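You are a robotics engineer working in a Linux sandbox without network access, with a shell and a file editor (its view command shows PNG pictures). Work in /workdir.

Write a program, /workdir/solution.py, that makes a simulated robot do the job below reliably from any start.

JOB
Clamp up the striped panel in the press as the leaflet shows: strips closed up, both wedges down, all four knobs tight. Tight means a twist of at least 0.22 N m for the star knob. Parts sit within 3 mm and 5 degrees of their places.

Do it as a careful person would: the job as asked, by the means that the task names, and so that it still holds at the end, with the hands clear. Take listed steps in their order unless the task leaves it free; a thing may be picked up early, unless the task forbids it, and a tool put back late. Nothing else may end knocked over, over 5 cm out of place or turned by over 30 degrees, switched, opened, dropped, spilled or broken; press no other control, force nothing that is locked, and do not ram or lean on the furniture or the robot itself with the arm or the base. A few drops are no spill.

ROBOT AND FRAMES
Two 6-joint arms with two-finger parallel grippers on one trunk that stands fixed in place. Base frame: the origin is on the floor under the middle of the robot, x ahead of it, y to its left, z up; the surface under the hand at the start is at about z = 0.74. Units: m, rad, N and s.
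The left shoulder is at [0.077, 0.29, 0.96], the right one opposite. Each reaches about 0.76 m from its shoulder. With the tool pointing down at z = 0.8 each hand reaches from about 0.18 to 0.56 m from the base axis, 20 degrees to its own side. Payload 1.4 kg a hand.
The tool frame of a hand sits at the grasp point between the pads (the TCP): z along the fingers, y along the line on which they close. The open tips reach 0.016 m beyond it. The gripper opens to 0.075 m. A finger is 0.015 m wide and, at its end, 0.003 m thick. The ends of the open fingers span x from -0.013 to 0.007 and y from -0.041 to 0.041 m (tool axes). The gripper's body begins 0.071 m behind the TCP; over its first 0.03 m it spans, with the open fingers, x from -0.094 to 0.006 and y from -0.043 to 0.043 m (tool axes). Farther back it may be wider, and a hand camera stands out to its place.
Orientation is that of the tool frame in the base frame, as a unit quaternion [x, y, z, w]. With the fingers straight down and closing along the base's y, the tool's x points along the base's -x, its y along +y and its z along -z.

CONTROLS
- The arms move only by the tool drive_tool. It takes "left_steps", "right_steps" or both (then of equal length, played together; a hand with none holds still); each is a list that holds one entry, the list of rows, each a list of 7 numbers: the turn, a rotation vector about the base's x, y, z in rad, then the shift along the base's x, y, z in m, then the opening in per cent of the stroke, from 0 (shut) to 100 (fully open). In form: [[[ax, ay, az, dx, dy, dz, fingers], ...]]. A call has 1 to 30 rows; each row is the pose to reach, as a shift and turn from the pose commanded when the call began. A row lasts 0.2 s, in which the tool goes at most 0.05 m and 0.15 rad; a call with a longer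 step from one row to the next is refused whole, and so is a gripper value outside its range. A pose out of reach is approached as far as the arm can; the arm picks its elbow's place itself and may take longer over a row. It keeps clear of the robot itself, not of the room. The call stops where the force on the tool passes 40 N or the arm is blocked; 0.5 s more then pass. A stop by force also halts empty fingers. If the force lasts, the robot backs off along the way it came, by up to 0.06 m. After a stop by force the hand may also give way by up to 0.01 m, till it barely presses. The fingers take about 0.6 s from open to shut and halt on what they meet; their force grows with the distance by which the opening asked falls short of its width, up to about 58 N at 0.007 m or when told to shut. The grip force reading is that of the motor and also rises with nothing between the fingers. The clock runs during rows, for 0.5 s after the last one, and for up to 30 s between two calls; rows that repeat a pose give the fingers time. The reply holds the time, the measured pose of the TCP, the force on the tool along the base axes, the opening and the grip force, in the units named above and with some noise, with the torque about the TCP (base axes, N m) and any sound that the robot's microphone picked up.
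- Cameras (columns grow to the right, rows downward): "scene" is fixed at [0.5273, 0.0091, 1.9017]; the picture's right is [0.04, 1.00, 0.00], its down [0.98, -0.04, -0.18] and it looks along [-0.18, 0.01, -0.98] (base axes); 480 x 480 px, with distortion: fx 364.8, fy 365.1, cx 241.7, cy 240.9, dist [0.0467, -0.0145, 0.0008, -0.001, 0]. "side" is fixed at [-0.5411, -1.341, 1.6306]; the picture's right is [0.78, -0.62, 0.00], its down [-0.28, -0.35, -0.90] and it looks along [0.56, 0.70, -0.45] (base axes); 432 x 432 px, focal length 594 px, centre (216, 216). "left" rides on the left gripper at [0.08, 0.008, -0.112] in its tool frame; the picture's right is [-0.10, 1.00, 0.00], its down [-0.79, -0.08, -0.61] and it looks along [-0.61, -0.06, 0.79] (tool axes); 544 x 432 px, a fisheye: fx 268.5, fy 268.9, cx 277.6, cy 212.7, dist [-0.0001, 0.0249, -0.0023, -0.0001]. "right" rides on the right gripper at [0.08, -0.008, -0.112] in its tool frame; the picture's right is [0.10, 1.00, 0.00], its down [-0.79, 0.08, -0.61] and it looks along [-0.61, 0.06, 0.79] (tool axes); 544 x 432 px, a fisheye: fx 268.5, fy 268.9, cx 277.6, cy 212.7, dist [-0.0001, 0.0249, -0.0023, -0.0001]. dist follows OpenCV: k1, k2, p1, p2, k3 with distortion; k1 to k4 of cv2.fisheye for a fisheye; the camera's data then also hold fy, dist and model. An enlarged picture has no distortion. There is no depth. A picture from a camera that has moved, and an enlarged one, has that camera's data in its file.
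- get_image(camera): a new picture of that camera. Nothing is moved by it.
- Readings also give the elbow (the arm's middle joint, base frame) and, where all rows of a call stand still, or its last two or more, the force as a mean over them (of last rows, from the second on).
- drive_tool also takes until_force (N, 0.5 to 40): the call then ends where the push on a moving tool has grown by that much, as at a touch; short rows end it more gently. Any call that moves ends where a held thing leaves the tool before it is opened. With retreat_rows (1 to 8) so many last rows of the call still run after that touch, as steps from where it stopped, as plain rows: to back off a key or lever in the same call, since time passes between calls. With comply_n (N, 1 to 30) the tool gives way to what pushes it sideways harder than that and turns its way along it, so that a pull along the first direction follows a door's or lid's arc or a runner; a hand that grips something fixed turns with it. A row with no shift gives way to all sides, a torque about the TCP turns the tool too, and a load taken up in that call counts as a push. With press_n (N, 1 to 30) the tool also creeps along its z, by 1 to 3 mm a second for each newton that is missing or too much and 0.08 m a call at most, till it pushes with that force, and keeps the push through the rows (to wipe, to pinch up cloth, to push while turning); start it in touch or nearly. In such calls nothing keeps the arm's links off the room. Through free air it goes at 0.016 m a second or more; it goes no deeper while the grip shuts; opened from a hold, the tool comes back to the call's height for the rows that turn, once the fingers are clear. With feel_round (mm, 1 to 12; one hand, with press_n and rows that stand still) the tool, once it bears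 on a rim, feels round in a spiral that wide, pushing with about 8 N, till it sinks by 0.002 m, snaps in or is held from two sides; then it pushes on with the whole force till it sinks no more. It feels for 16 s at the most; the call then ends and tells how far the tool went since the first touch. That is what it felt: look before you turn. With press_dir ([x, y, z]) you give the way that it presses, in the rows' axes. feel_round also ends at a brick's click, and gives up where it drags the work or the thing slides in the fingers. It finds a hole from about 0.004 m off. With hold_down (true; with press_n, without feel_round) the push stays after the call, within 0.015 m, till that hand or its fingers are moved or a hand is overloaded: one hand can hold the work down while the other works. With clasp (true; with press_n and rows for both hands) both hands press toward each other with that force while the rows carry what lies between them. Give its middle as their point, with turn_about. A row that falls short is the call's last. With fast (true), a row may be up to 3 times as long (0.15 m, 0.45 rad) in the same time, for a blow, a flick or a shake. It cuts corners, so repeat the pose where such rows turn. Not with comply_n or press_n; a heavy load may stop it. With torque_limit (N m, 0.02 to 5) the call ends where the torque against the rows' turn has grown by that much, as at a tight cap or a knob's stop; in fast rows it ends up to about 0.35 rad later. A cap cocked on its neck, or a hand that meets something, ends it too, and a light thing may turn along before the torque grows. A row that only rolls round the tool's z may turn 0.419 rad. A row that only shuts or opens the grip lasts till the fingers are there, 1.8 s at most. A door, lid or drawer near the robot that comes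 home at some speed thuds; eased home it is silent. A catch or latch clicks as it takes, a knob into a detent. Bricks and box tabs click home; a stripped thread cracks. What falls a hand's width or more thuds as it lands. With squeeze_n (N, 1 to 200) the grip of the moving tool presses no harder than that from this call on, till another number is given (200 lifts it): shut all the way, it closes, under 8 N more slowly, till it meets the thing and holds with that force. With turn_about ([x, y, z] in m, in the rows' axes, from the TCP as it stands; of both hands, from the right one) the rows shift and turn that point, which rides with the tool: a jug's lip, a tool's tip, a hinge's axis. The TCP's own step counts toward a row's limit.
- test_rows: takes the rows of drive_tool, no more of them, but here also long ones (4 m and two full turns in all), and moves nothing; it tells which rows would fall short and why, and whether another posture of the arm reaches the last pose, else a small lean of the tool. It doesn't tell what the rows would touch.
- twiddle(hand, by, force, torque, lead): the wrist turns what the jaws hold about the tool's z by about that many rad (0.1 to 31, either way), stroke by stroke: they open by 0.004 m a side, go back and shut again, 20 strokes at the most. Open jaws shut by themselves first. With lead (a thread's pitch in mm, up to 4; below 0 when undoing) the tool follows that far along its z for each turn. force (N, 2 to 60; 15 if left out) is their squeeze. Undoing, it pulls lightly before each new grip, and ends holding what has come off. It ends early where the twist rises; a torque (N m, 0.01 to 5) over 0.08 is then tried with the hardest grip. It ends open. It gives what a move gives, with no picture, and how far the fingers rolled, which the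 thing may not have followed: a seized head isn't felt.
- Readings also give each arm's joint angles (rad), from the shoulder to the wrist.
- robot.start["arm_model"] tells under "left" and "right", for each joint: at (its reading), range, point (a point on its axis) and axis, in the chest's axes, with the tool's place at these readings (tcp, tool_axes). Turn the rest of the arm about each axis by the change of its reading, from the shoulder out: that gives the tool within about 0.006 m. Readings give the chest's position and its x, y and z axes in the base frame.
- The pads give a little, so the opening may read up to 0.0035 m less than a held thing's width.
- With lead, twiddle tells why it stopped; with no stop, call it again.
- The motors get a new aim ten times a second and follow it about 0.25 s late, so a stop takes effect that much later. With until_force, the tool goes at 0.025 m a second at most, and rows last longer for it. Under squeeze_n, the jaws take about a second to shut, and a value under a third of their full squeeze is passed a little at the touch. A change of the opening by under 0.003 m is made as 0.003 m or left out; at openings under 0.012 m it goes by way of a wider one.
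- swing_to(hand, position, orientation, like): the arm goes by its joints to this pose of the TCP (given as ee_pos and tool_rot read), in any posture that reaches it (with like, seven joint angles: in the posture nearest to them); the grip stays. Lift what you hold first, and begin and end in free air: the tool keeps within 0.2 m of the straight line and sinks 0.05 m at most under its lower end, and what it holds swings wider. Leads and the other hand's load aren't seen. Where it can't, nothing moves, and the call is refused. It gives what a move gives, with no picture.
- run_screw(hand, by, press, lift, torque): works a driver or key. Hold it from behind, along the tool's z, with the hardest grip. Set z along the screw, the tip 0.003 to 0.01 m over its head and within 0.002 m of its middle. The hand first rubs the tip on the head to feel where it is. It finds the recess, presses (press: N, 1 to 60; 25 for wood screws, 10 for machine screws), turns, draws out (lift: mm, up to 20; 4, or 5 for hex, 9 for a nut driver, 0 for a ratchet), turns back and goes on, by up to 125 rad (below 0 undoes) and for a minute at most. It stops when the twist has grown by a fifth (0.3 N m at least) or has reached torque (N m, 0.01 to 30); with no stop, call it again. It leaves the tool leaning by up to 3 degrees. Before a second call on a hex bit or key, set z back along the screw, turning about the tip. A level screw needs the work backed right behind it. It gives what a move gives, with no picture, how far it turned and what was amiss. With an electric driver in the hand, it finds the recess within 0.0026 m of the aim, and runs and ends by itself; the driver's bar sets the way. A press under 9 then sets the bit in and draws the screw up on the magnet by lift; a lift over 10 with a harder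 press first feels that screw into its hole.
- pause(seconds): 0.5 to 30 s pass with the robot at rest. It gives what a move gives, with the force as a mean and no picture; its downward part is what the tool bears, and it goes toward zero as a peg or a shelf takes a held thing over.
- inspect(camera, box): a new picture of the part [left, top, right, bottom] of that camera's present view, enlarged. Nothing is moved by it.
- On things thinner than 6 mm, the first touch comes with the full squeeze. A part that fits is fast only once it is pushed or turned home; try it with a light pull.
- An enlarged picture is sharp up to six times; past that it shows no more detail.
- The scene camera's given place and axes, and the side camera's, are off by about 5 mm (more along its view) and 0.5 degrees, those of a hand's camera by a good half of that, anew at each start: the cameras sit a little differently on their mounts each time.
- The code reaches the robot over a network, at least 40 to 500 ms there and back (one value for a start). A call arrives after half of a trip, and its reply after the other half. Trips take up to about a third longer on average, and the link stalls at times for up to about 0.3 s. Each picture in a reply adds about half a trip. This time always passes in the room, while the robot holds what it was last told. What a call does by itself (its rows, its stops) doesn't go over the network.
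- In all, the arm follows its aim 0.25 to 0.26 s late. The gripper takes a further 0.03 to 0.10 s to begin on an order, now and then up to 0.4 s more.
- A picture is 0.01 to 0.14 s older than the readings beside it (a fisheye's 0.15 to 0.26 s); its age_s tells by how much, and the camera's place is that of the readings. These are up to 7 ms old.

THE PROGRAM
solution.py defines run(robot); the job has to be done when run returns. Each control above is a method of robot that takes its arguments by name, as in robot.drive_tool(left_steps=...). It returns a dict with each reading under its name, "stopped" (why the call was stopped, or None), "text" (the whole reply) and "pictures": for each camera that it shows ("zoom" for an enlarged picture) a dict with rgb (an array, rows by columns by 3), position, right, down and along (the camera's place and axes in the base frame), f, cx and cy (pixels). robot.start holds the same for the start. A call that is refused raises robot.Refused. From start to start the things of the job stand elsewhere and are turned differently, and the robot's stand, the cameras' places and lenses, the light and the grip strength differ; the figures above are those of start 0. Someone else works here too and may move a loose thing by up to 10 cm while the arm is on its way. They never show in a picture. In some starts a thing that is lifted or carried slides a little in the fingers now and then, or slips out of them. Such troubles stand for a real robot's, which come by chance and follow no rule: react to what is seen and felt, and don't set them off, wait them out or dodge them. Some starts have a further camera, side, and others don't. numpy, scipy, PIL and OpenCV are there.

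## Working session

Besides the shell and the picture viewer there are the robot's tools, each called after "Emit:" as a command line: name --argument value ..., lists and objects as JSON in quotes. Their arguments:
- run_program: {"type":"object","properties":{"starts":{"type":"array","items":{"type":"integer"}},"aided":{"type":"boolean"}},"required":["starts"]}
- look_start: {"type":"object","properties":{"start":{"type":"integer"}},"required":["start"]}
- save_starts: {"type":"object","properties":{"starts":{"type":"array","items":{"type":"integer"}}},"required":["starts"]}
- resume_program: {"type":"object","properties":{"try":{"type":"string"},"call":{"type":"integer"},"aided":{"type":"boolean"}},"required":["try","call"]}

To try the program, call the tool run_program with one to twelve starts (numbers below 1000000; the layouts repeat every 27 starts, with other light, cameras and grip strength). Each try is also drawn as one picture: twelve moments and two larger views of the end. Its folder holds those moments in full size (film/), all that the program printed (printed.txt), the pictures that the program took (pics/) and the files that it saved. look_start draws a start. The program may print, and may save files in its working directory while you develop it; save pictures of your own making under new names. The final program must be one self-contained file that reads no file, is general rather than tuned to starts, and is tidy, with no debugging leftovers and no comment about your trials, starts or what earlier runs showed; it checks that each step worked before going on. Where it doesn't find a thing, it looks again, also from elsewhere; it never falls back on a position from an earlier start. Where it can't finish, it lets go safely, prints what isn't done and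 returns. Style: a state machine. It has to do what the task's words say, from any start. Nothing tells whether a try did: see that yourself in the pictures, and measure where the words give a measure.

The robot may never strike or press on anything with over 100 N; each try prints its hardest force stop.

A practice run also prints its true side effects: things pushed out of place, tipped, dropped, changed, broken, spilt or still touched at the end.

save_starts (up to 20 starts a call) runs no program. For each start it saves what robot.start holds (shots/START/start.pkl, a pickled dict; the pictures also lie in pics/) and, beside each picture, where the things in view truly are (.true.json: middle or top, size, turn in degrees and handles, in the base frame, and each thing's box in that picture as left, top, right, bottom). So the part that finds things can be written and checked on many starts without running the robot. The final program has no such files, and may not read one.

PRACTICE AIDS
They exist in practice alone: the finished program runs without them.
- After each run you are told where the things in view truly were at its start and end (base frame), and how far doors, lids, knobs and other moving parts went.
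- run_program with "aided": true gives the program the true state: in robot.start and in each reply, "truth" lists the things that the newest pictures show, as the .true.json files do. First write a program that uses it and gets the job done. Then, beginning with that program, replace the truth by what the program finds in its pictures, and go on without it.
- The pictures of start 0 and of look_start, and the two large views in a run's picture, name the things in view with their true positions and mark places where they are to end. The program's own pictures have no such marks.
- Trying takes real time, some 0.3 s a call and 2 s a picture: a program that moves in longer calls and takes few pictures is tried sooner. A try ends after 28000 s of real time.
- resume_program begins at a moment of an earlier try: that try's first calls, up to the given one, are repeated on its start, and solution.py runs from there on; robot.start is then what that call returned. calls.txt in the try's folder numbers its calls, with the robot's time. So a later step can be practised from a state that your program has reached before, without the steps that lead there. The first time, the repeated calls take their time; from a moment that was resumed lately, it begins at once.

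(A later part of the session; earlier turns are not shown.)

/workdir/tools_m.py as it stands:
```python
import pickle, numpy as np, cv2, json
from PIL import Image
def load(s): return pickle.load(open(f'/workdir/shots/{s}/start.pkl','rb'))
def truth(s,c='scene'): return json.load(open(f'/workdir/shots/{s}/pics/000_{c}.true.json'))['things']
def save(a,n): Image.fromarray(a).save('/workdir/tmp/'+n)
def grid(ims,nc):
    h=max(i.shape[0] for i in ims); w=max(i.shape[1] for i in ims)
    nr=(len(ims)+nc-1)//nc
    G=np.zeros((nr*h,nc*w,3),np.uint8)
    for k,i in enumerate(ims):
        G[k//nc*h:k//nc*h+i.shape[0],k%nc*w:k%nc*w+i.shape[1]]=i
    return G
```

View /workdir/tmp/all1.png

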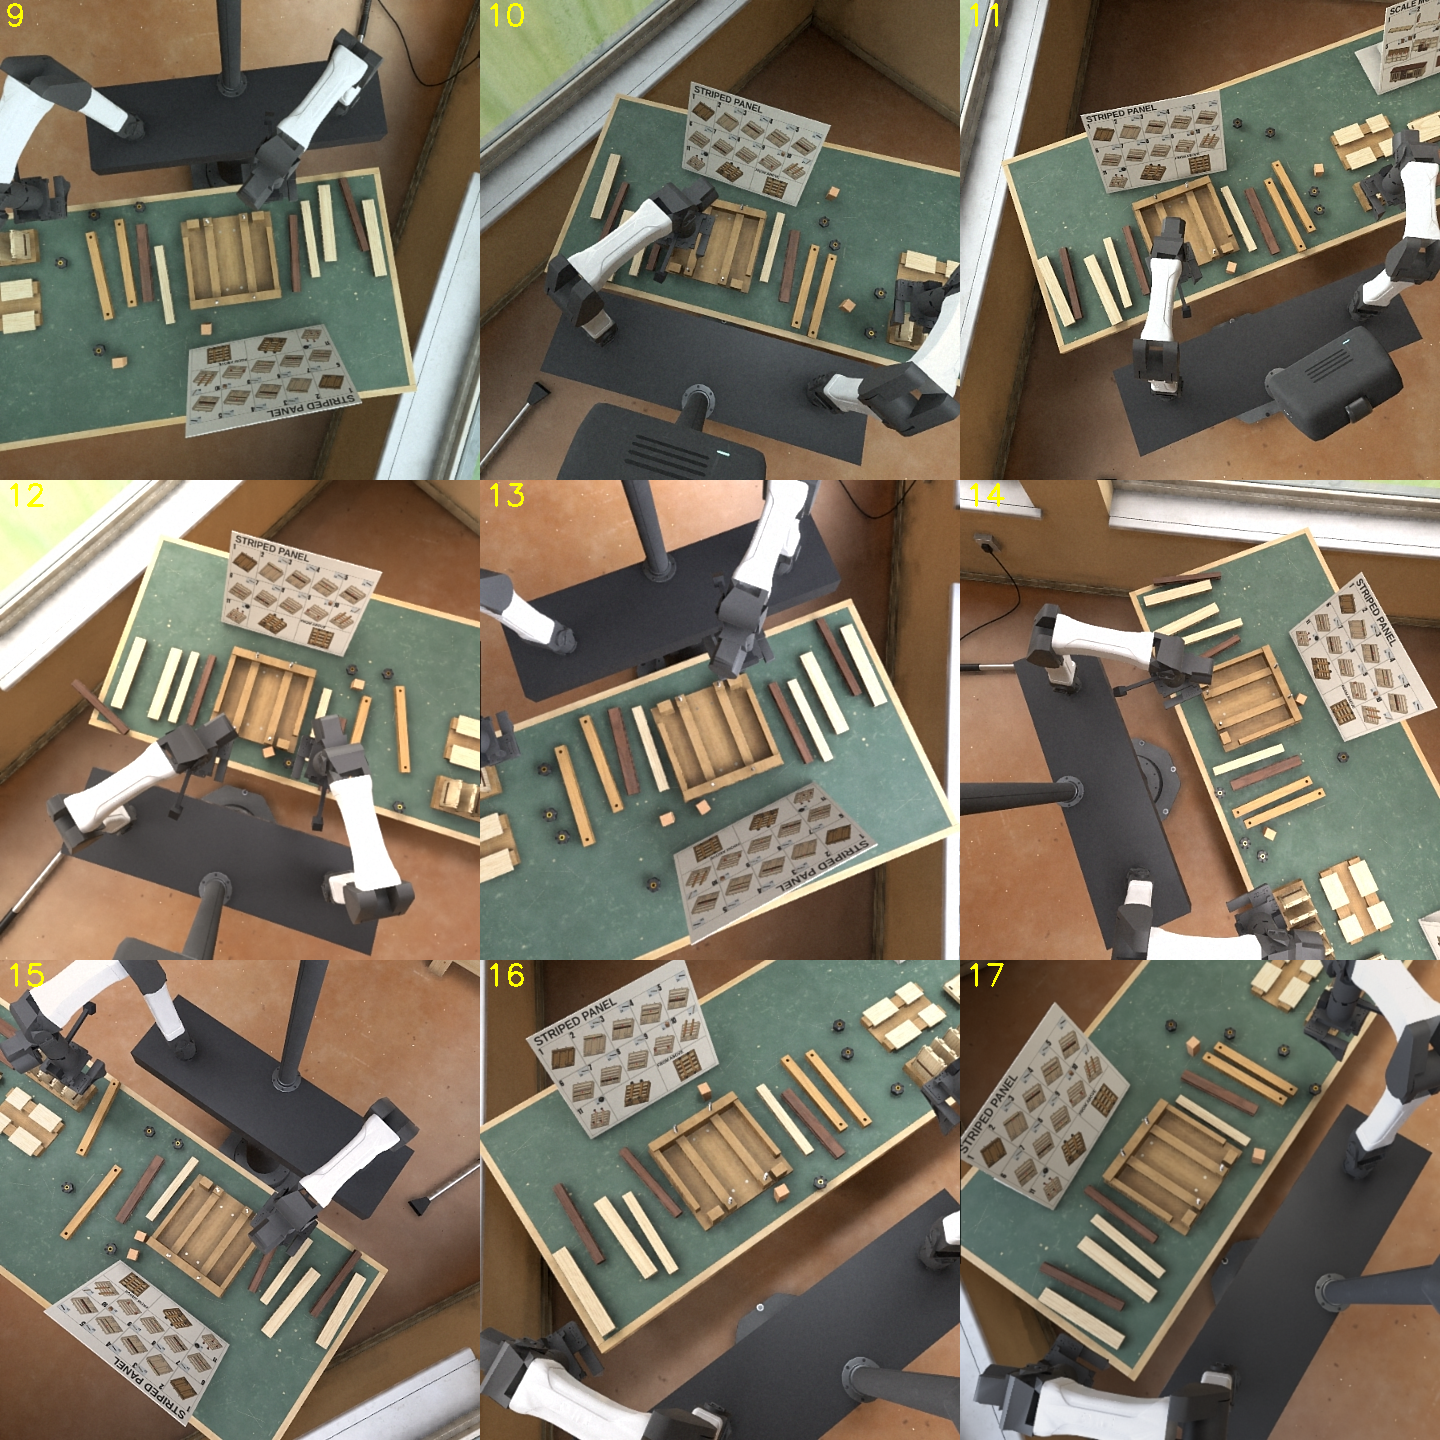

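View /workdir/tmp/all2.png

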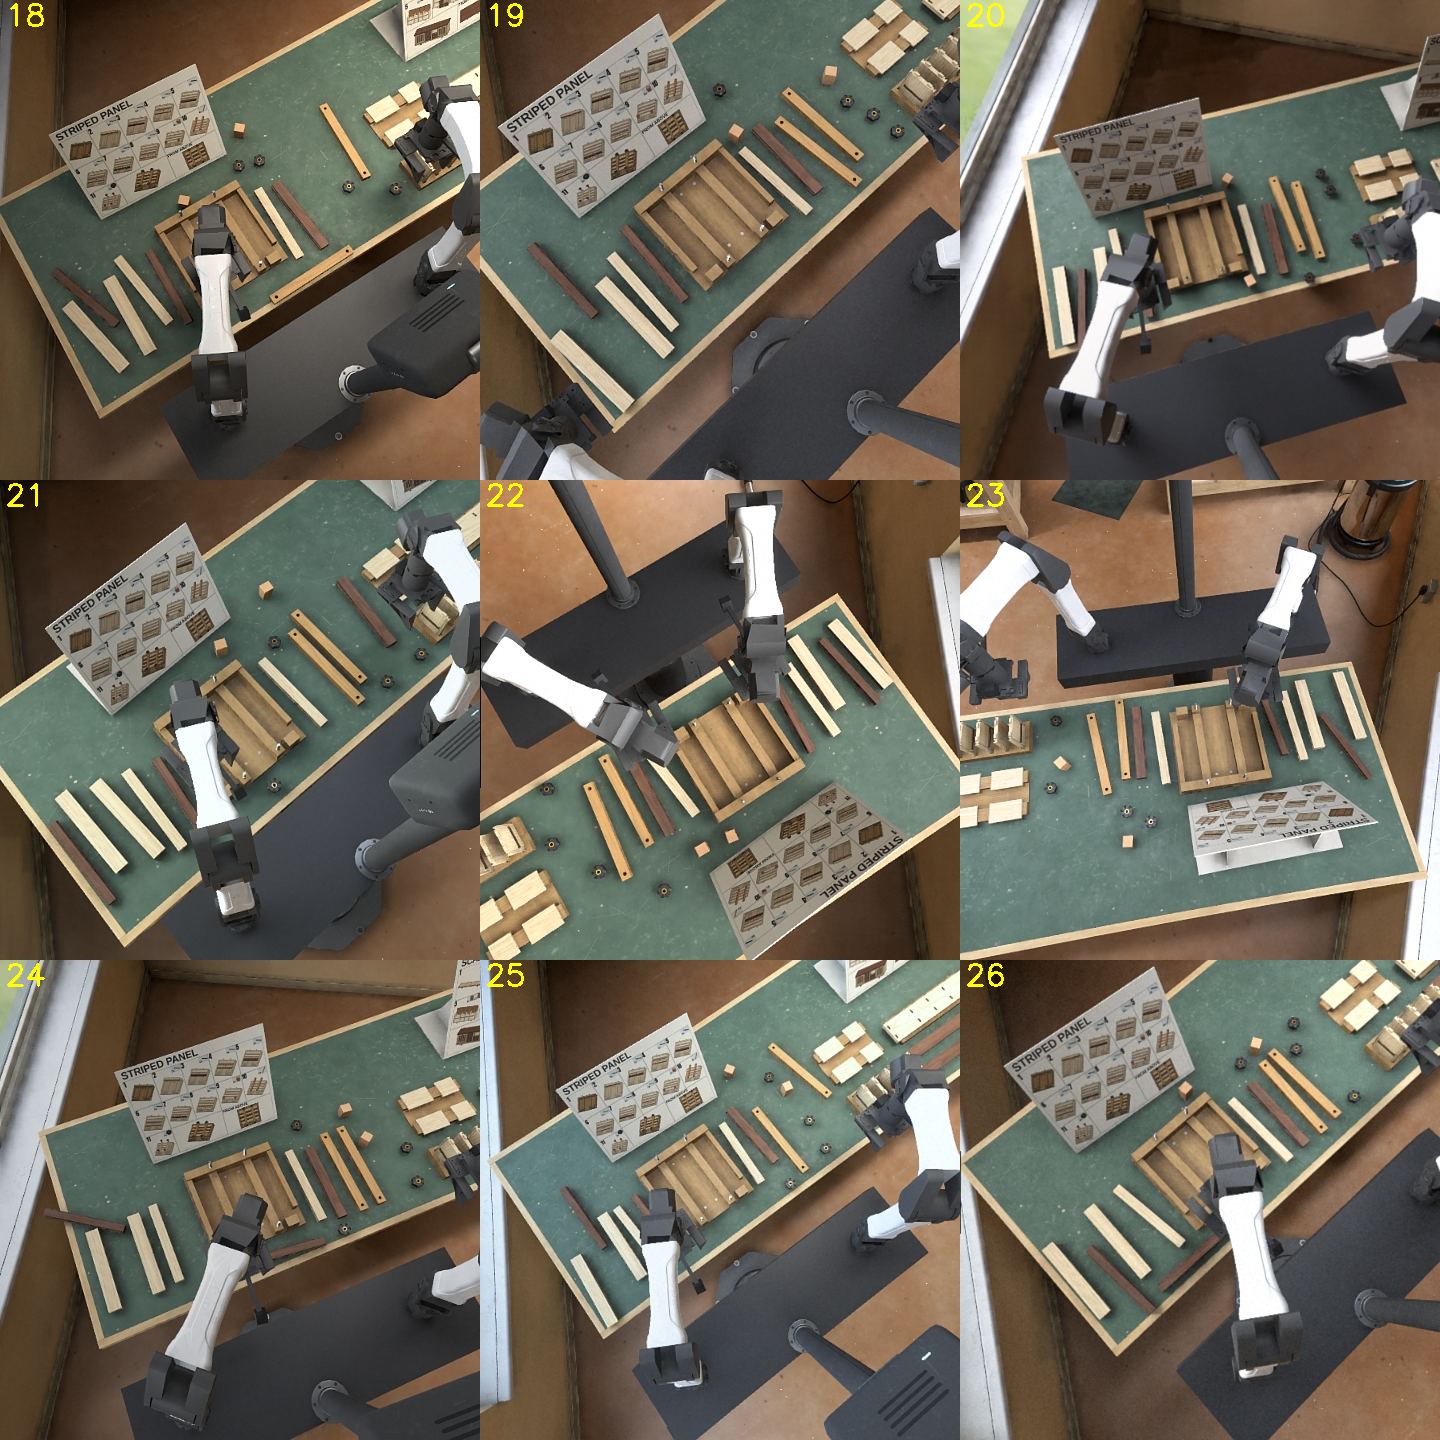

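```bash
cd /workdir; ls -R runs/003_start6; cat runs/003_start6/calls.txt; python3 -c "
from tools_m import *
import glob
fs=sorted(glob.glob('runs/003_start6/pics/*zoom*.png'));print(fs)
ims=[np.array(Image.open(f).convert('RGB')) for f in fs]
save(cv2.resize(grid(ims[1:],3),None,fx=1.3,fy=1.3,interpolation=cv2.INTER_CUBIC),'z.png')
"
```

```text
runs/003_start6:
calls.txt
film
film.png
pics
printed.txt
solution.py

runs/003_start6/film:
00_0s.png
01_0s.png
02_0s.png
03_0s.png
04_0s.png
05_0s.png
06_2s.png
07_2s.png
08_2s.png
09_2s.png
10_2s.png
11_2s.png

runs/003_start6/pics:
000_left.json
000_left.png
000_right.json
000_right.png
000_scene.json
000_scene.png
000_side.json
000_side.png
001_zoom.json
001_zoom.png
002_zoom.json
002_zoom.png
003_zoom.json
003_zoom.png
004_zoom.json
004_zoom.png
005_zoom.json
005_zoom.png
006_zoom.json
006_zoom.png
007_zoom.json
007_zoom.png
1 0.1 s inspect
2 0.4 s inspect
3 0.6 s inspect
4 0.9 s inspect
5 1.1 s inspect
6 1.3 s inspect
7 1.6 s inspect
['runs/003_start6/pics/001_zoom.png', 'runs/003_start6/pics/002_zoom.png', 'runs/003_start6/pics/003_zoom.png', 'runs/003_start6/pics/004_zoom.png', 'runs/003_start6/pics/005_zoom.png', 'runs/003_start6/pics/006_zoom.png', 'runs/003_start6/pics/007_zoom.png']
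```

View /workdir/tmp/z.png

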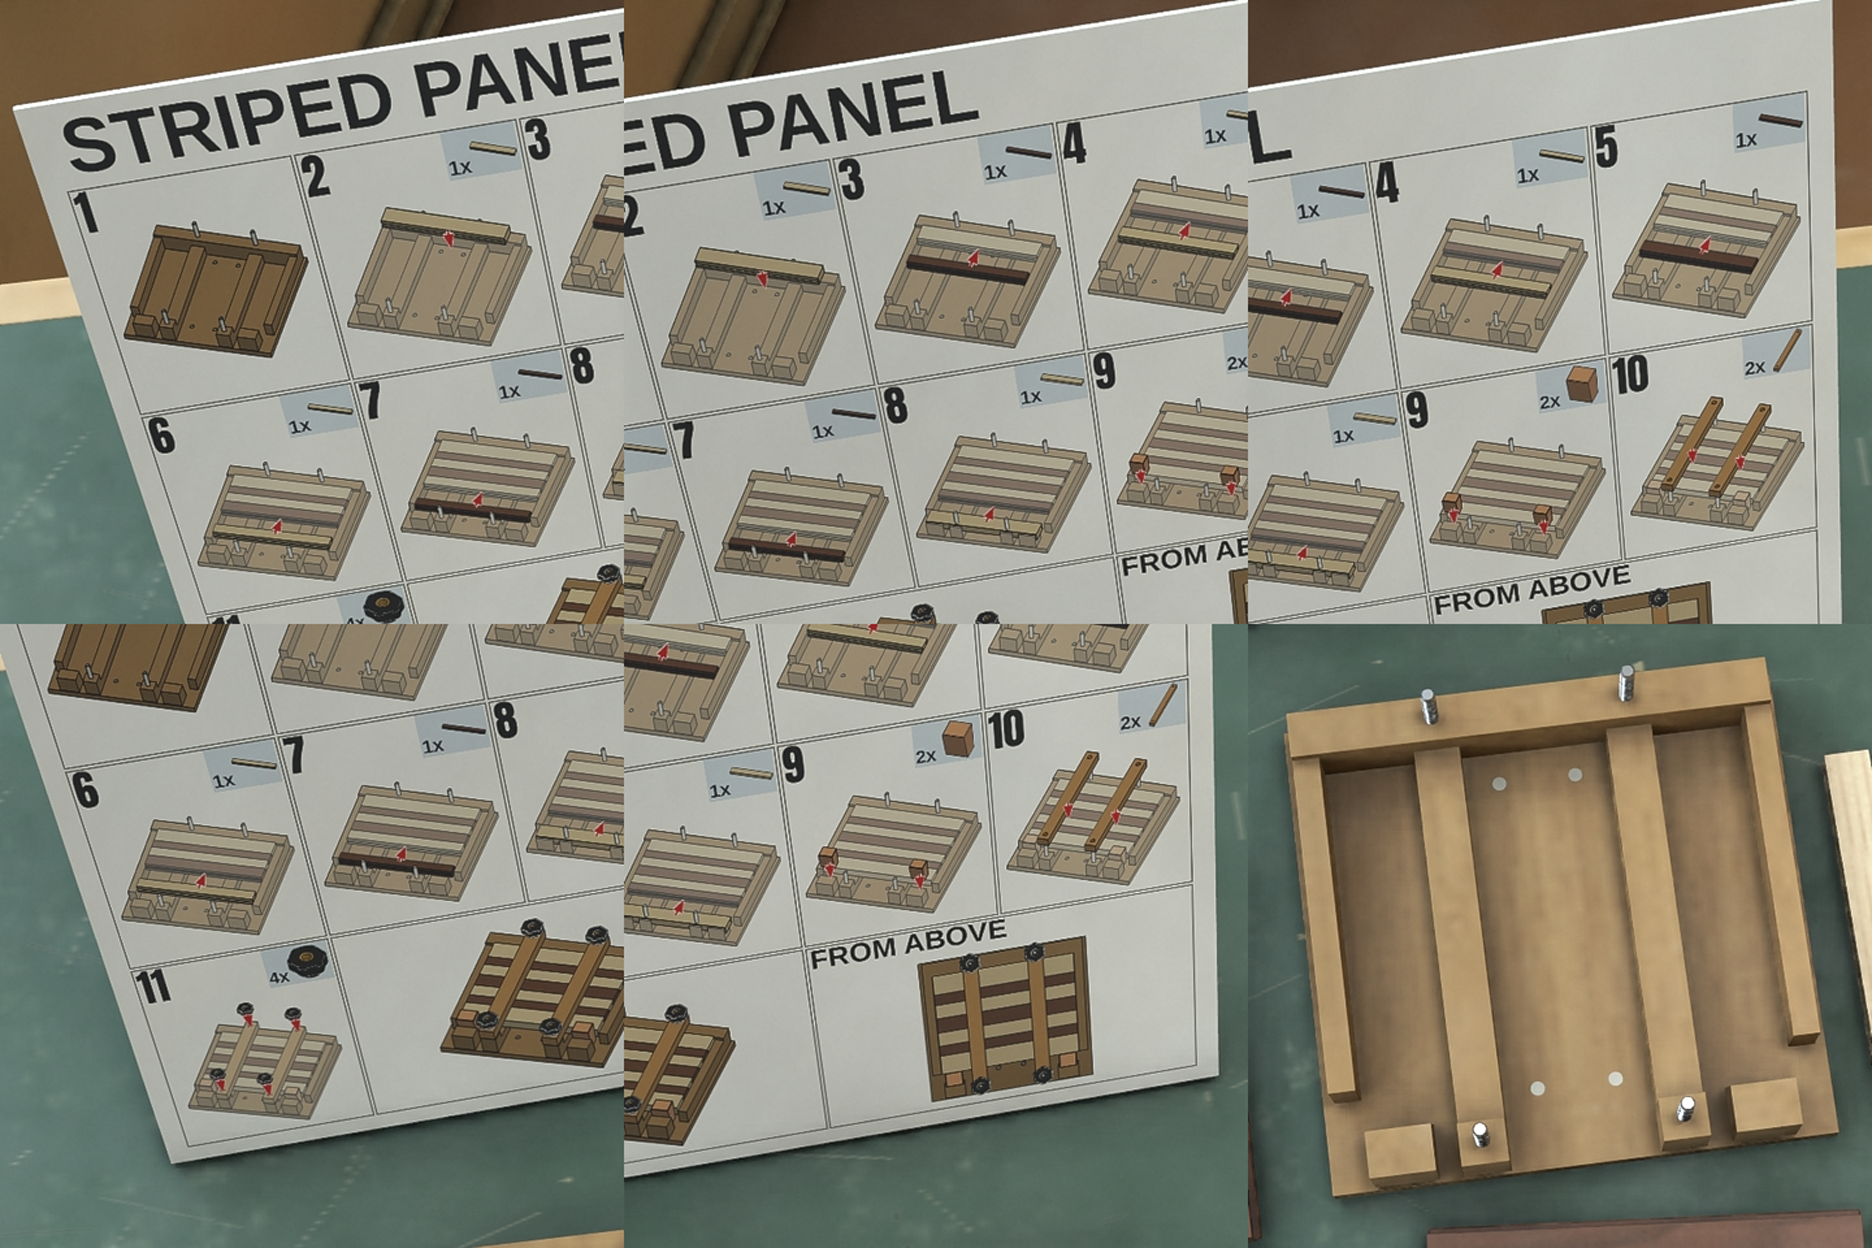

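Emit:
look_start --start 6

```text
clock: 0.0
left_ee_pos: [0.273, 0.4463, 0.9892]
left_tool_rot: [-0.002, 1.0, 0.003, -0.002]
left_ft_force: [0.4, -0.2, 0.4]
left_moment: [-0.01, -0.01, 0.01]
left_grip_width: 0.075
left_grip_force: 0.1
left_joint angles: [-0.513, 0.091, 0.0, 1.693, 1.358, 1.578, -0.51]
left_elbow: [0.0979, 0.3221, 1.2228]
right_ee_pos: [0.2481, -0.4751, 0.9899]
right_tool_rot: [0.001, 1.0, -0.003, -0.01]
right_ft_force: [0.1, 0.6, -0.4]
right_moment: [0.0, 0.03, 0.01]
right_grip_width: 0.075
right_grip_force: 0.0
right_joint angles: [-0.639, 0.082, 0.0, 1.705, 1.367, 1.588, -0.635]
right_elbow: [0.093, -0.3251, 1.223]
chest position: [-0.0, 0.0001, 0.9599]
chest axes: [[1.0, 0.0004, 0.0], [-0.0004, 1.0, 0.0], [0.0, 0.0, 1.0]]
pictures: runs/004_start6/pics/000_scene.png, runs/004_start6/pics/000_right.png, runs/004_start6/pics/000_left.png, runs/004_start6/pics/000_side.png
```

View /workdir/runs/003_start6/film.png

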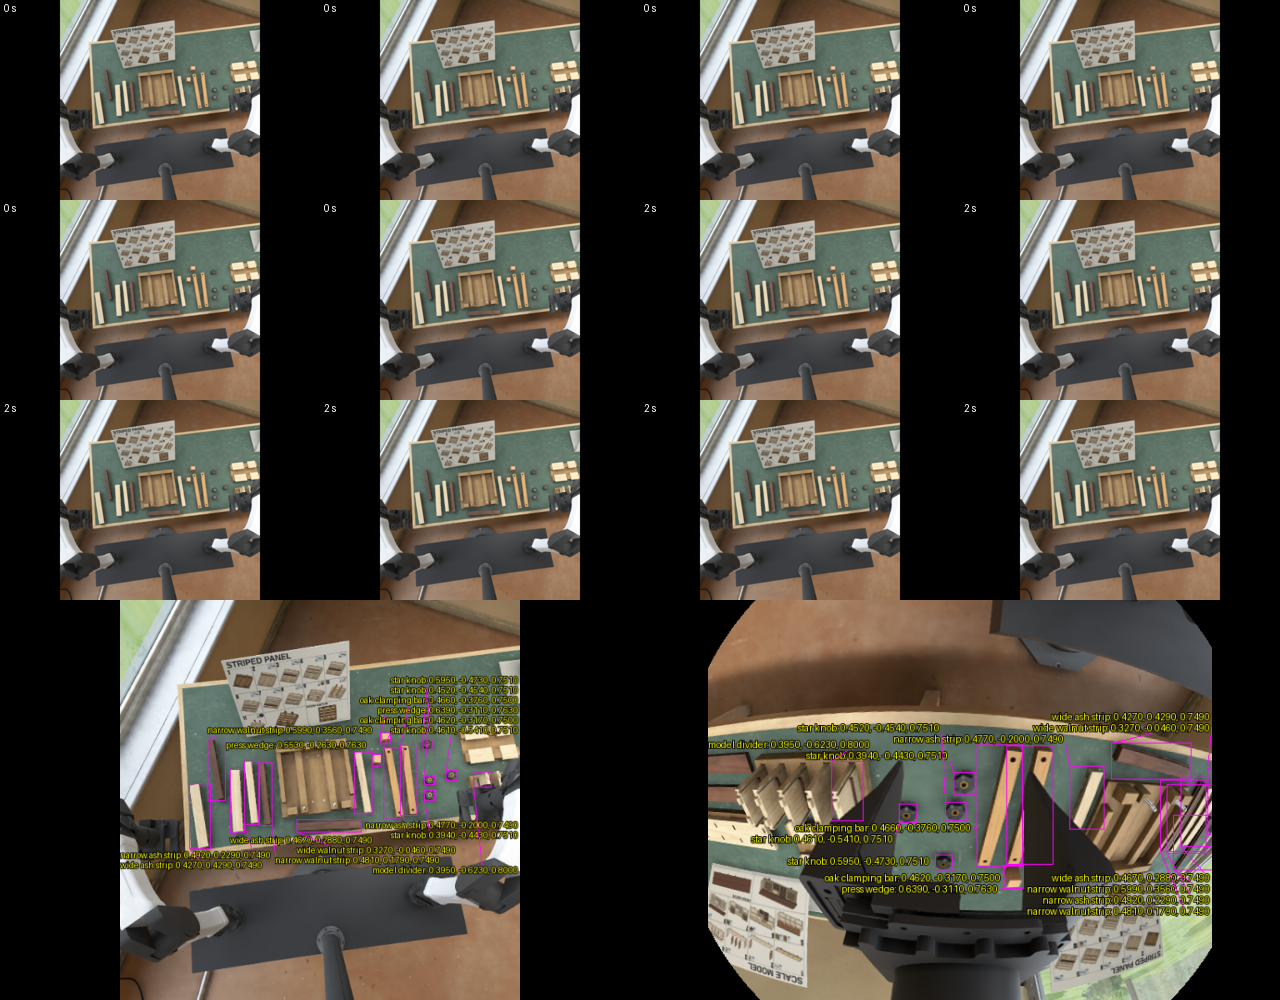

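```bash
cd /workdir; python3 -c "
from tools_m import *
for s in range(27):
    T={}
    for c in ['scene','left','right','side']:
        for t in truth(s,c): T[(t['name'],tuple(t['centre']))]=t
    print(s,'; '.join('%s %.3f %.3f %d%s'%(''.join(w[0] for w in t['name'].split())+str(int(min(t['size'][:2])*1000)),t['centre'][0],t['centre'][1],t['yaw'],(' tilt%s z%s'%(t['tilt'],t['centre'][2]) if t['tilt'] else '')) for t in sorted(T.values(),key=lambda t:-t['centre'][1])))
"
```

```text
0 was36 0.425 0.440 179; nws28 0.342 0.349 -162; was36 0.506 0.343 11; nas26 0.452 0.236 -10; nws28 0.419 0.160 3; pw27 0.311 -0.138 19; nas26 0.470 -0.206 -1; sk35 0.629 -0.222 -93; wws36 0.393 -0.263 3; ocb26 0.467 -0.337 -96; ocb26 0.435 -0.394 -90; pw27 0.621 -0.441 -93; sk35 0.286 -0.456 7; sk35 0.442 -0.487 -8; sk35 0.327 -0.513 -93; md18 0.345 -0.623 -90
1 nws28 0.519 0.476 -21; was36 0.425 0.419 -180; was36 0.425 0.296 0; nas26 0.432 0.235 0; nws28 0.536 0.139 -1; nas26 0.439 -0.210 0; wws36 0.425 -0.271 -1; pw27 0.604 -0.327 -109; ocb26 0.435 -0.336 -90; ocb26 0.435 -0.394 -90; pw27 0.462 -0.444 127; sk35 0.375 -0.463 -10; sk35 0.567 -0.481 94; sk35 0.283 -0.495 73; sk35 0.458 -0.523 -1; md18 0.345 -0.623 -90
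2 was36 0.468 0.440 178; nws28 0.217 0.394 92; was36 0.427 0.334 -7; nas26 0.378 0.246 -4; nws28 0.475 0.172 -6; pw27 0.556 -0.213 5; nas26 0.351 -0.216 5; wws36 0.460 -0.285 1; ocb26 0.357 -0.341 -93; pw27 0.613 -0.387 -123; ocb26 0.385 -0.394 -90; sk35 0.607 -0.455 117; sk35 0.367 -0.466 111; sk35 0.265 -0.526 -79; sk35 0.402 -0.547 -29
3 nws28 0.465 0.482 175; was36 0.475 0.419 -180; was36 0.475 0.296 0; nas26 0.482 0.235 0; nws28 0.450 0.160 -1; nas26 0.489 -0.210 0; wws36 0.475 -0.271 -1; pw27 0.706 -0.332 164; ocb26 0.485 -0.336 -90; sk35 0.314 -0.353 82; ocb26 0.485 -0.394 -90; sk35 0.692 -0.403 -127; sk35 0.334 -0.455 -92; pw27 0.635 -0.465 -31; sk35 0.422 -0.491 -149; md18 0.395 -0.623 -90
4 was36 0.530 0.479 -175; nws28 0.649 0.431 172; was36 0.372 0.379 -17; nas26 0.402 0.234 1; nws28 0.287 0.040 86; nas26 0.439 -0.158 7; sk35 0.273 -0.187 -5; wws36 0.445 -0.229 3; pw27 0.694 -0.266 -178; ocb26 0.393 -0.299 -91; sk35 0.683 -0.330 79; ocb26 0.442 -0.349 -90; sk35 0.326 -0.407 -108; sk35 0.524 -0.428 -29; pw27 0.363 -0.462 -2; md18 0.345 -0.573 -90
5 was36 0.399 0.391 177; nws28 0.445 0.296 -176; was36 0.420 0.236 -1; nas26 0.432 0.185 0; nws28 0.386 0.131 5; sk35 0.253 -0.235 -101; nas26 0.432 -0.259 5; pw27 0.599 -0.292 -133; pw27 0.782 -0.308 73; wws36 0.420 -0.328 -2; ocb26 0.491 -0.383 -90; sk35 0.284 -0.411 -119; ocb26 0.422 -0.490 -79; sk35 0.536 -0.577 -14; sk35 0.368 -0.579 47; md18 0.345 -0.673 -90
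6 was36 0.427 0.429 -175; nws28 0.599 0.356 6; was36 0.467 0.288 -1; nas26 0.492 0.229 1; nws28 0.481 0.179 1; wws36 0.327 -0.046 85; nas26 0.477 -0.200 1; pw27 0.553 -0.263 -12; pw27 0.639 -0.311 88; ocb26 0.462 -0.317 -90; ocb26 0.466 -0.376 -93; sk35 0.394 -0.443 98; sk35 0.452 -0.454 175; sk35 0.595 -0.473 18; sk35 0.461 -0.541 -35; md18 0.395 -0.623 -90
7 was36 0.381 0.433 179; nws28 0.466 0.355 166; was36 0.370 0.293 0; nas26 0.382 0.235 0; nws28 0.347 0.168 11; nas26 0.393 -0.245 -8; sk35 0.424 -0.315 8; pw27 0.637 -0.317 79; sk35 0.694 -0.332 -52; ocb26 0.557 -0.346 1; sk35 0.340 -0.353 -85; pw27 0.488 -0.377 -51; wws36 0.255 -0.412 -92; sk35 0.338 -0.495 -116; ocb26 0.566 -0.542 -97; md18 0.295 -0.623 -90
8 was36 0.415 0.435 178; nws28 0.389 0.373 -4; was36 0.387 0.300 5; nws28 0.607 0.260 -83; nas26 0.415 0.223 2; nas26 0.429 -0.205 -3; sk35 0.623 -0.245 -80; wws36 0.437 -0.277 5; sk35 0.623 -0.316 174; ocb26 0.400 -0.345 -87; ocb26 0.419 -0.409 -87; pw27 0.605 -0.432 128; sk35 0.420 -0.479 72; pw27 0.445 -0.543 30; sk35 0.328 -0.545 -15; md18 0.345 -0.623 -90
9 was36 0.454 0.383 -179; nws28 0.373 0.333 9; was36 0.389 0.245 -3; nas26 0.432 0.185 0; nws28 0.470 0.130 -5; pw27 0.662 -0.169 -6; nas26 0.514 -0.281 3; sk35 0.266 -0.331 111; wws36 0.440 -0.335 0; ocb26 0.433 -0.391 -87; pw27 0.723 -0.435 -92; sk35 0.273 -0.472 24; ocb26 0.461 -0.474 -83; sk35 0.684 -0.494 162; sk35 0.408 -0.584 140; md18 0.345 -0.673 -90
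10 was36 0.510 0.495 -177; nws28 0.419 0.438 -2; was36 0.324 0.386 1; nas26 0.360 0.312 2; nws28 0.390 0.262 -180; nas26 0.448 -0.103 -1; wws36 0.401 -0.171 3; ocb26 0.351 -0.232 -92; sk35 0.574 -0.250 -146; pw27 0.675 -0.257 -12; ocb26 0.335 -0.289 -94; sk35 0.505 -0.298 -93; pw27 0.319 -0.366 -28; sk35 0.259 -0.450 89; sk35 0.387 -0.462 21; md18 0.295 -0.523 -90
11 was36 0.472 0.542 -175; nws28 0.479 0.490 176; was36 0.420 0.400 5; nas26 0.457 0.338 -2; nws28 0.473 0.268 -2; pw27 0.330 -0.010 -38; nas26 0.480 -0.098 2; wws36 0.444 -0.168 -1; sk35 0.804 -0.228 -115; ocb26 0.435 -0.247 -88; ocb26 0.484 -0.300 -87; sk35 0.728 -0.321 -49; sk35 0.407 -0.360 177; sk35 0.472 -0.371 87; pw27 0.535 -0.412 163; md18 0.395 -0.523 -90
12 nws28 0.341 0.519 -116; was36 0.475 0.469 -180; was36 0.475 0.346 0; nas26 0.482 0.285 0; nws28 0.489 0.228 0; pw27 0.357 -0.035 -57; sk35 0.345 -0.104 79; nas26 0.489 -0.160 0; sk35 0.694 -0.217 4; wws36 0.412 -0.229 1; pw27 0.644 -0.245 -90; ocb26 0.485 -0.286 -90; sk35 0.714 -0.330 9; ocb26 0.554 -0.415 107; sk35 0.317 -0.459 -113
13 was36 0.377 0.433 179; nws28 0.330 0.380 -178; was36 0.410 0.301 2; nas26 0.467 0.234 2; nws28 0.453 0.182 2; pw27 0.580 -0.119 -168; nas26 0.380 -0.198 -1; pw27 0.573 -0.217 90; wws36 0.360 -0.268 -6; sk35 0.713 -0.306 -115; ocb26 0.370 -0.334 -89; ocb26 0.424 -0.426 -91; sk35 0.332 -0.477 79; sk35 0.516 -0.486 46; sk35 0.450 -0.499 60; md18 0.295 -0.623 -90
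14 nws28 0.541 0.559 165; was36 0.489 0.517 174; was36 0.478 0.408 5; nas26 0.536 0.341 -2; nws28 0.507 0.270 9; pw27 0.723 0.005 40; nas26 0.490 -0.111 -3; wws36 0.525 -0.171 -1; sk35 0.362 -0.174 63; sk35 0.777 -0.218 130; ocb26 0.513 -0.247 -89; ocb26 0.535 -0.294 -90; pw27 0.456 -0.343 -49; sk35 0.377 -0.344 -177; sk35 0.411 -0.399 -89; md18 0.445 -0.523 -90
15 was36 0.416 0.534 -177; nws28 0.359 0.479 -2; was36 0.485 0.400 -4; nas26 0.415 0.336 -1; nws28 0.411 0.266 10; pw27 0.648 -0.067 -162; pw27 0.592 -0.082 -75; nas26 0.417 -0.100 0; sk35 0.677 -0.137 100; sk35 0.292 -0.175 -89; wws36 0.478 -0.183 6; sk35 0.313 -0.274 -91; ocb26 0.598 -0.278 -89; sk35 0.607 -0.367 140; ocb26 0.370 -0.437 -76; md18 0.345 -0.523 -90
16 was36 0.480 0.398 180; nws28 0.635 0.323 177; was36 0.534 0.246 1; nas26 0.508 0.189 -3; nws28 0.623 0.115 -175; pw27 0.395 -0.141 83; pw27 0.750 -0.149 171; sk35 0.360 -0.244 104; nas26 0.561 -0.282 -3; wws36 0.507 -0.338 1; ocb26 0.578 -0.397 -91; ocb26 0.551 -0.461 -93; sk35 0.619 -0.553 -5; sk35 0.450 -0.591 45; sk35 0.705 -0.594 164; md18 0.445 -0.673 -90
17 was36 0.429 0.391 -177; nws28 0.477 0.328 8; was36 0.428 0.242 -3; nas26 0.440 0.178 -5; nws28 0.507 0.120 177; pw27 0.285 -0.220 20; nas26 0.450 -0.243 -1; wws36 0.482 -0.326 5; pw27 0.622 -0.400 81; ocb26 0.445 -0.401 -89; sk35 0.719 -0.425 82; ocb26 0.435 -0.444 -90; sk35 0.257 -0.484 92; sk35 0.559 -0.500 -95; sk35 0.396 -0.540 -78; md18 0.345 -0.673 -90
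18 was36 0.422 0.500 -168; nws28 0.533 0.476 -161; was36 0.425 0.396 0; nas26 0.466 0.331 8; nws28 0.438 0.266 -2; pw27 0.624 0.104 -133; ocb26 0.253 -0.091 1; sk35 0.644 -0.093 82; nas26 0.431 -0.095 -3; pw27 0.738 -0.155 47; sk35 0.626 -0.155 -6; wws36 0.419 -0.163 3; sk35 0.414 -0.331 69; ocb26 0.545 -0.409 -96; sk35 0.334 -0.443 43; md18 0.345 -0.523 -90
19 was36 0.420 0.389 -174; nws28 0.633 0.310 2; was36 0.448 0.239 3; nas26 0.482 0.185 0; nws28 0.516 0.120 -2; nas26 0.471 -0.250 3; pw27 0.630 -0.260 14; wws36 0.494 -0.316 -1; sk35 0.757 -0.318 64; ocb26 0.455 -0.388 -84; ocb26 0.501 -0.452 -88; sk35 0.502 -0.549 69; pw27 0.587 -0.564 39; sk35 0.428 -0.572 99; sk35 0.352 -0.583 164; md18 0.395 -0.673 -90
20 was36 0.425 0.421 179; nws28 0.403 0.368 -9; was36 0.454 0.290 -3; nas26 0.505 0.229 1; nws28 0.437 0.165 -4; pw27 0.341 -0.151 -168; pw27 0.691 -0.181 -49; nas26 0.476 -0.201 -1; wws36 0.458 -0.277 -4; sk35 0.304 -0.338 177; ocb26 0.530 -0.341 -88; ocb26 0.493 -0.401 -92; sk35 0.636 -0.498 -113; sk35 0.569 -0.509 47; sk35 0.385 -0.529 -146; md18 0.395 -0.623 -90
21 nws28 0.394 0.502 -179; was36 0.440 0.444 -178; was36 0.409 0.360 4; nas26 0.384 0.297 -2; nws28 0.360 0.230 -6; sk35 0.236 0.037 164; pw27 0.609 -0.104 67; nas26 0.394 -0.166 1; sk35 0.531 -0.226 149; ocb26 0.390 -0.283 -90; pw27 0.661 -0.312 -98; ocb26 0.429 -0.329 90; sk35 0.251 -0.374 -174; wws36 0.440 -0.483 -9; sk35 0.249 -0.499 -109; md18 0.295 -0.573 -90
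22 was36 0.418 0.482 -174; nws28 0.444 0.430 -173; was36 0.396 0.347 0; nas26 0.454 0.292 1; nws28 0.458 0.222 -5; pw27 0.645 -0.098 169; nas26 0.430 -0.162 7; pw27 0.631 -0.181 -93; wws36 0.436 -0.229 -2; ocb26 0.415 -0.288 -92; sk35 0.668 -0.320 -139; ocb26 0.456 -0.370 -97; sk35 0.536 -0.440 94; sk35 0.276 -0.451 158; sk35 0.409 -0.508 91
23 was36 0.342 0.476 -179; nws28 0.476 0.423 -159; was36 0.352 0.340 1; nas26 0.383 0.278 3; nws28 0.358 0.215 -173; nas26 0.391 -0.153 2; sk35 0.616 -0.206 -75; wws36 0.363 -0.220 -1; ocb26 0.343 -0.269 -89; pw27 0.662 -0.272 173; sk35 0.576 -0.272 107; ocb26 0.382 -0.345 -82; pw27 0.404 -0.454 38; sk35 0.253 -0.475 160; sk35 0.470 -0.492 62; md18 0.295 -0.573 -90
24 nws28 0.633 0.430 -125; was36 0.475 0.419 -180; was36 0.475 0.296 0; nas26 0.482 0.235 0; nws28 0.324 -0.068 84; nas26 0.489 -0.210 0; sk35 0.318 -0.253 -17; wws36 0.475 -0.271 -1; sk35 0.681 -0.272 -89; ocb26 0.485 -0.336 -90; ocb26 0.485 -0.394 -90; pw27 0.664 -0.431 -96; pw27 0.549 -0.443 34; sk35 0.367 -0.524 -117; sk35 0.478 -0.552 81; md18 0.395 -0.623 -90
25 was36 0.418 0.430 176; nws28 0.629 0.335 1; was36 0.481 0.286 -1; nas26 0.473 0.228 3; nws28 0.473 0.163 2; nas26 0.503 -0.202 -3; sk35 0.323 -0.268 57; wws36 0.531 -0.270 4; ocb26 0.463 -0.333 -89; pw27 0.754 -0.339 -149; sk35 0.348 -0.436 35; sk35 0.661 -0.441 99; sk35 0.457 -0.453 140; pw27 0.589 -0.459 -13; ocb26 0.619 -0.540 100; md18 0.395 -0.623 -90
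26 was36 0.498 0.493 180; nws28 0.421 0.406 -176; was36 0.503 0.347 -1; nas26 0.497 0.240 7; nws28 0.329 0.227 -91; pw27 0.695 -0.075 95; nas26 0.470 -0.154 0; wws36 0.470 -0.226 -3; sk35 0.654 -0.253 -25; ocb26 0.478 -0.291 -94; pw27 0.660 -0.317 121; ocb26 0.485 -0.344 -90; sk35 0.576 -0.403 105; sk35 0.358 -0.419 116; sk35 0.640 -0.458 -60; md18 0.395 -0.573 -90
```

```bash
cd /workdir; python3 -c "
from tools_m import *
np.set_printoptions(precision=4,suppress=True,linewidth=150)
from scipy.spatial.transform import Rotation as Rot
for s in [0,6,11]:
  m=load(s)['arm_model']
  for h in ['left','right']:
    a=m[h]; P=np.array(a['point']);A=np.array(a['axis']);q=np.array(a['at'])
    # bring to q=(0,0,0,pi/2,0,pi/2,0)
    q0=np.array([0,0,0,np.pi/2,0,np.pi/2,0])
    R=np.eye(3);t=np.zeros(3);PP=[];AA=[]
    for i in range(7):
        PP.append(R@P[i]+t);AA.append(R@A[i])
        if i==2: continue
        Ri=Rot.from_rotvec(A[i]/np.linalg.norm(A[i])*(q0[i]-q[i])).as_matrix()
        t=R@(P[i]-Ri@P[i])+t;R=R@Ri
    print(s,h);print(np.c_[np.array(PP),np.array(AA)]);print(R@np.array(a['tcp'])+t,(R@np.array(a['tool_axes']).T).T.ravel())
"
```

```text
0 left
[[ 0.06    0.3    -0.0409  0.      0.     -1.    ]
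 [ 0.08    0.3     0.      0.0001  1.      0.    ]
 [ 0.08    0.3     0.      0.      0.      0.    ]
 [ 0.08    0.3     0.264   0.0001  1.     -0.    ]
 [ 0.325   0.2999  0.324   0.0001  1.     -0.    ]
 [ 0.399   0.3     0.3636 -0.      0.0001  1.    ]
 [ 0.4343  0.3     0.3241 -1.      0.0001 -0.0001]]
[0.5654 0.3001 0.2801] [ 0.0001  0.     -1.      0.      1.      0.      1.     -0.0001  0.0001]
0 right
[[ 0.06   -0.3    -0.0409  0.      0.      1.    ]
 [ 0.08   -0.2999  0.      0.      1.      0.    ]
 [ 0.08   -0.2999  0.      0.      0.      0.    ]
 [ 0.08   -0.3     0.264   0.      1.      0.    ]
 [ 0.3251 -0.3     0.324   0.      1.      0.    ]
 [ 0.3991 -0.3     0.3634  0.     -0.     -1.    ]
 [ 0.4344 -0.3     0.3239  1.     -0.      0.    ]]
[ 0.5654 -0.3     0.2799] [ 0.     -0.0001 -1.     -0.      1.     -0.0001  1.     -0.      0.    ]
6 left
[[ 0.06    0.3    -0.0409  0.      0.     -1.    ]
 [ 0.08    0.3     0.     -0.0001  1.      0.    ]
 [ 0.08    0.3     0.      0.      0.      0.    ]
 [ 0.08    0.3     0.264  -0.0001  1.      0.    ]
 [ 0.325   0.3     0.324  -0.0001  1.      0.    ]
 [ 0.399   0.3     0.3634  0.      0.      1.    ]
 [ 0.4343  0.3     0.324  -1.     -0.      0.    ]]
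[0.5654 0.3    0.28  ] [-0. -0. -1.  0.  1. -0.  1.  0. -0.]
6 right
[[ 0.06   -0.3    -0.0409  0.      0.      1.    ]
 [ 0.08   -0.3     0.     -0.0001  1.0001  0.    ]
 [ 0.08   -0.3     0.      0.      0.      0.    ]
 [ 0.08   -0.3     0.264  -0.0001  1.0001  0.    ]
 [ 0.325  -0.2999  0.324  -0.0001  1.0001 -0.    ]
 [ 0.399  -0.3     0.3634  0.     -0.     -1.    ]
 [ 0.4342 -0.3     0.3239  1.      0.0002  0.    ]]
[ 0.5653 -0.3     0.2799] [ 0.      0.0001 -1.     -0.0001  1.      0.      1.      0.0002  0.    ]
11 left
[[ 0.06    0.3    -0.0409  0.      0.     -1.    ]
 [ 0.0799  0.3     0.      0.      1.      0.    ]
 [ 0.0799  0.3     0.      0.      0.      0.    ]
 [ 0.08    0.2999  0.264   0.      1.     -0.    ]
 [ 0.325   0.3     0.324   0.      1.     -0.    ]
 [ 0.399   0.3     0.3635  0.      0.      1.    ]
 [ 0.4343  0.3     0.324  -1.      0.      0.0001]]
[0.5653 0.3    0.28  ] [-0.     -0.     -1.      0.      1.     -0.0001  1.     -0.     -0.0001]
11 right
[[ 0.06   -0.3    -0.0409  0.      0.      1.    ]
 [ 0.08   -0.3    -0.      0.0001  1.      0.    ]
 [ 0.08   -0.3    -0.      0.      0.      0.    ]
 [ 0.08   -0.3     0.264   0.0001  1.     -0.    ]
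 [ 0.3249 -0.3     0.324   0.0001  1.     -0.    ]
 [ 0.3989 -0.3     0.3636  0.0002 -0.     -1.    ]
 [ 0.4343 -0.3     0.3241  1.0001 -0.      0.0001]]
[ 0.5653 -0.3     0.2801] [ 0.0001  0.0001 -1.      0.      1.      0.0001  1.0001 -0.      0.0001]
```

```bash
cd /workdir; cat > lib.py <<'E'
import numpy as np, cv2, pickle
from scipy.spatial.transform import Rotation as Rot
np.set_printoptions(precision=4,suppress=True,linewidth=170)
def rv(v): return Rot.from_rotvec(v).as_matrix()
def vr(R): return Rot.from_matrix(R).as_rotvec()
DOWN=np.diag([-1.,1.,-1.])
def Rz(a): return rv([0,0,a])
def tool(az,lean=0.):
    "az: heading of the tool's -x; lean>0 points the fingers along the heading"
    return Rz(az)@rv([0,-lean,0])@DOWN
class Cam:
    def __init__(s,p):
        s.pos=np.array(p['position'],float); R=np.array([p['right'],p['down'],p['along']],float).T
        u,_,v=np.linalg.svd(R); s.R=u@v
        s.fx=p['f']; s.fy=p.get('fy',p['f']); s.cx=p['cx']; s.cy=p['cy']; s.model=p.get('model'); s.dist=np.array(p.get('dist',[0]*5),float)
        s.rgb=p.get('rgb')
    def pix(s,X):
        if s.model=='fisheye':
            r=np.hypot(X[...,0],X[...,1]); t=np.arctan2(r,X[...,2]); t2=t*t; k=s.dist
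            g=t*(1+t2*(k[0]+t2*(k[1]+t2*(k[2]+t2*k[3]))))/np.maximum(r,1e-9)
            x,y=X[...,0]*g,X[...,1]*g
        else:
            z=np.maximum(X[...,2],1e-4); x,y=X[...,0]/z,X[...,1]/z
            if s.model=='radial':
                k=s.dist; r2=np.minimum(x*x+y*y,2); g=1+r2*(k[0]+r2*(k[1]+r2*k[4]))
                x,y=x*g+2*k[2]*x*y+k[3]*(r2+2*x*x),y*g+k[2]*(r2+2*y*y)+2*k[3]*x*y
        return np.stack([s.fx*x+s.cx,s.fy*y+s.cy],-1)
    def project(s,P): return s.pix((np.asarray(P,float)-s.pos)@s.R)
    def ray(s,uv):
        uv=np.asarray(uv,float).reshape(-1,1,2); K=np.array([[s.fx,0,s.cx],[0,s.fy,s.cy],[0,0,1]])
        n=cv2.fisheye.undistortPoints(uv,K,s.dist[:4]) if s.model=='fisheye' else cv2.undistortPoints(uv,K,s.dist)
        n=n.reshape(-1,2); d=np.c_[n,np.ones(len(n))]@s.R.T
        return d/np.linalg.norm(d,axis=1)[:,None]
    def hit(s,uv,z):
        d=s.ray(uv); return s.pos+d*((z-s.pos[2])/d[:,2])[:,None]
class Arm:
    def __init__(s,robot,h):
        s.robot,s.h=robot,h; s.take(robot.start); s.cp,s.cR=s.p.copy(),s.R.copy(); s.g=100
    def take(s,r):
        h=s.h; s.r=r; s.p=np.array(r[h+'_ee_pos']); s.R=Rot.from_quat(r[h+'_tool_rot']).as_matrix(); s.q=np.array(r[h+'_joint angles']); s.F=np.array(r[h+'_ft_force']); s.M=np.array(r[h+'_moment']); s.w=r[h+'_grip_width']
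    def rows(s,rows,**kw):
        r=s.robot.drive_tool(**{s.h+'_steps':[[list(map(float,x)) for x in rows]]},**kw); s.take(r)
        s.cp=s.cp+np.array(rows[-1][3:6]); s.cR=rv(rows[-1][:3])@s.cR; s.g=rows[-1][6]
        return r
    def go(s,p,R=None,g=None,v=0.04,w=0.13,hold=0,**kw):
        R=s.cR if R is None else R; g=s.g if g is None else g
        while True:
            d=np.asarray(p)-s.cp; a=vr(R@s.cR.T); n=max(1,int(np.ceil(max(np.linalg.norm(d)/v,np.linalg.norm(a)/w))))
            m=min(n,30-hold); rows=[[*(a*k/n),*(d*k/n),g] for k in range(1,m+1)]
            r=s.rows(rows+rows[-1:]*hold,**kw)
            if m==n or r['stopped']: return r
    def say(s,t=''):
        print(t,s.r['clock'],'p',s.p,'err mm',np.round((s.p-s.cp)*1e3,1),'deg',np.round(np.degrees(vr(s.R@s.cR.T)),1),'F',s.F,'M',s.M,'w',s.w,s.r['stopped'] or '')
E
cat > solution.py <<'E'
import sys,os,time
sys.path.insert(0,'/workdir')
from lib import *
def run(robot):
    print(os.getcwd(),os.cpu_count())
    R=Arm(robot,'right');L=Arm(robot,'left')
    log=[]
    def pic(h,box=None):
        t=time.time()
        r=robot.get_image(camera=h) if box is None else robot.inspect(camera=h,box=box)
        log.append(r); print('pic',h,box,round(time.time()-t,2),list(r.keys()) if len(log)<3 else '',r['text'][:100] if len(log)<3 else '')
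    t=time.time()
    r=R.go([0.45,-0.12,0.90],tool(0.3)); R.say(); print(time.time()-t,r['text'],list(r['pictures']))
    pic('right'); pic('right',[180,100,360,243]); pic('right',[0,0,272,216]); pic('scene');pic('side')
    r=R.go([0.45,-0.06,0.86],tool(0.3)); R.say(); pic('right')
    for d in ([.002,0,0],)*5+([-.002,0,0],)*6+([0,.002,0],)*4+([0,-.002,0],)*6+([0,0,.002],)*5+([0,0,-.002],)*6:
        R.go(R.cp+d); R.say(str(d))
    pic('right')
    robot.pause(seconds=3); R.take(robot.pause(seconds=1)); R.say('paused')
    R.go([0.55,-0.06,0.88],tool(0.4,0.4)); R.say(); pic('right')
    R.go([0.45,-0.04,0.88],tool(1.57,0)); R.say(); pic('right')
    R.go([0.42,-0.04,0.88],tool(-1.2,0)); R.say(); pic('right')
    R.go([0.53,-0.27,0.83],tool(0,0.3)); R.say(); pic('right'); pic('right',[200,100,380,243])
    R.go([0.43,-0.45,0.80],tool(0,0.3)); R.say(); pic('right'); pic('right',[200,100,380,243]);pic('scene');pic('side')
    R.go([0.35,-0.45,0.95],tool(0,0),g=35); R.say(); pic('right')
    R.go([0.35,-0.45,0.95],tool(0,0),g=0,hold=3); R.say(); pic('right')
    L.go([0.45,0.04,0.88],tool(-1.0,0)); L.say(); pic('left')
    L.go([0.48,0.0,0.88],tool(-1.57,0.3)); L.say(); pic('left');pic('scene');pic('side')
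    pickle.dump(log,open('log.pkl','wb'))
E
```

```text
(no output)
```

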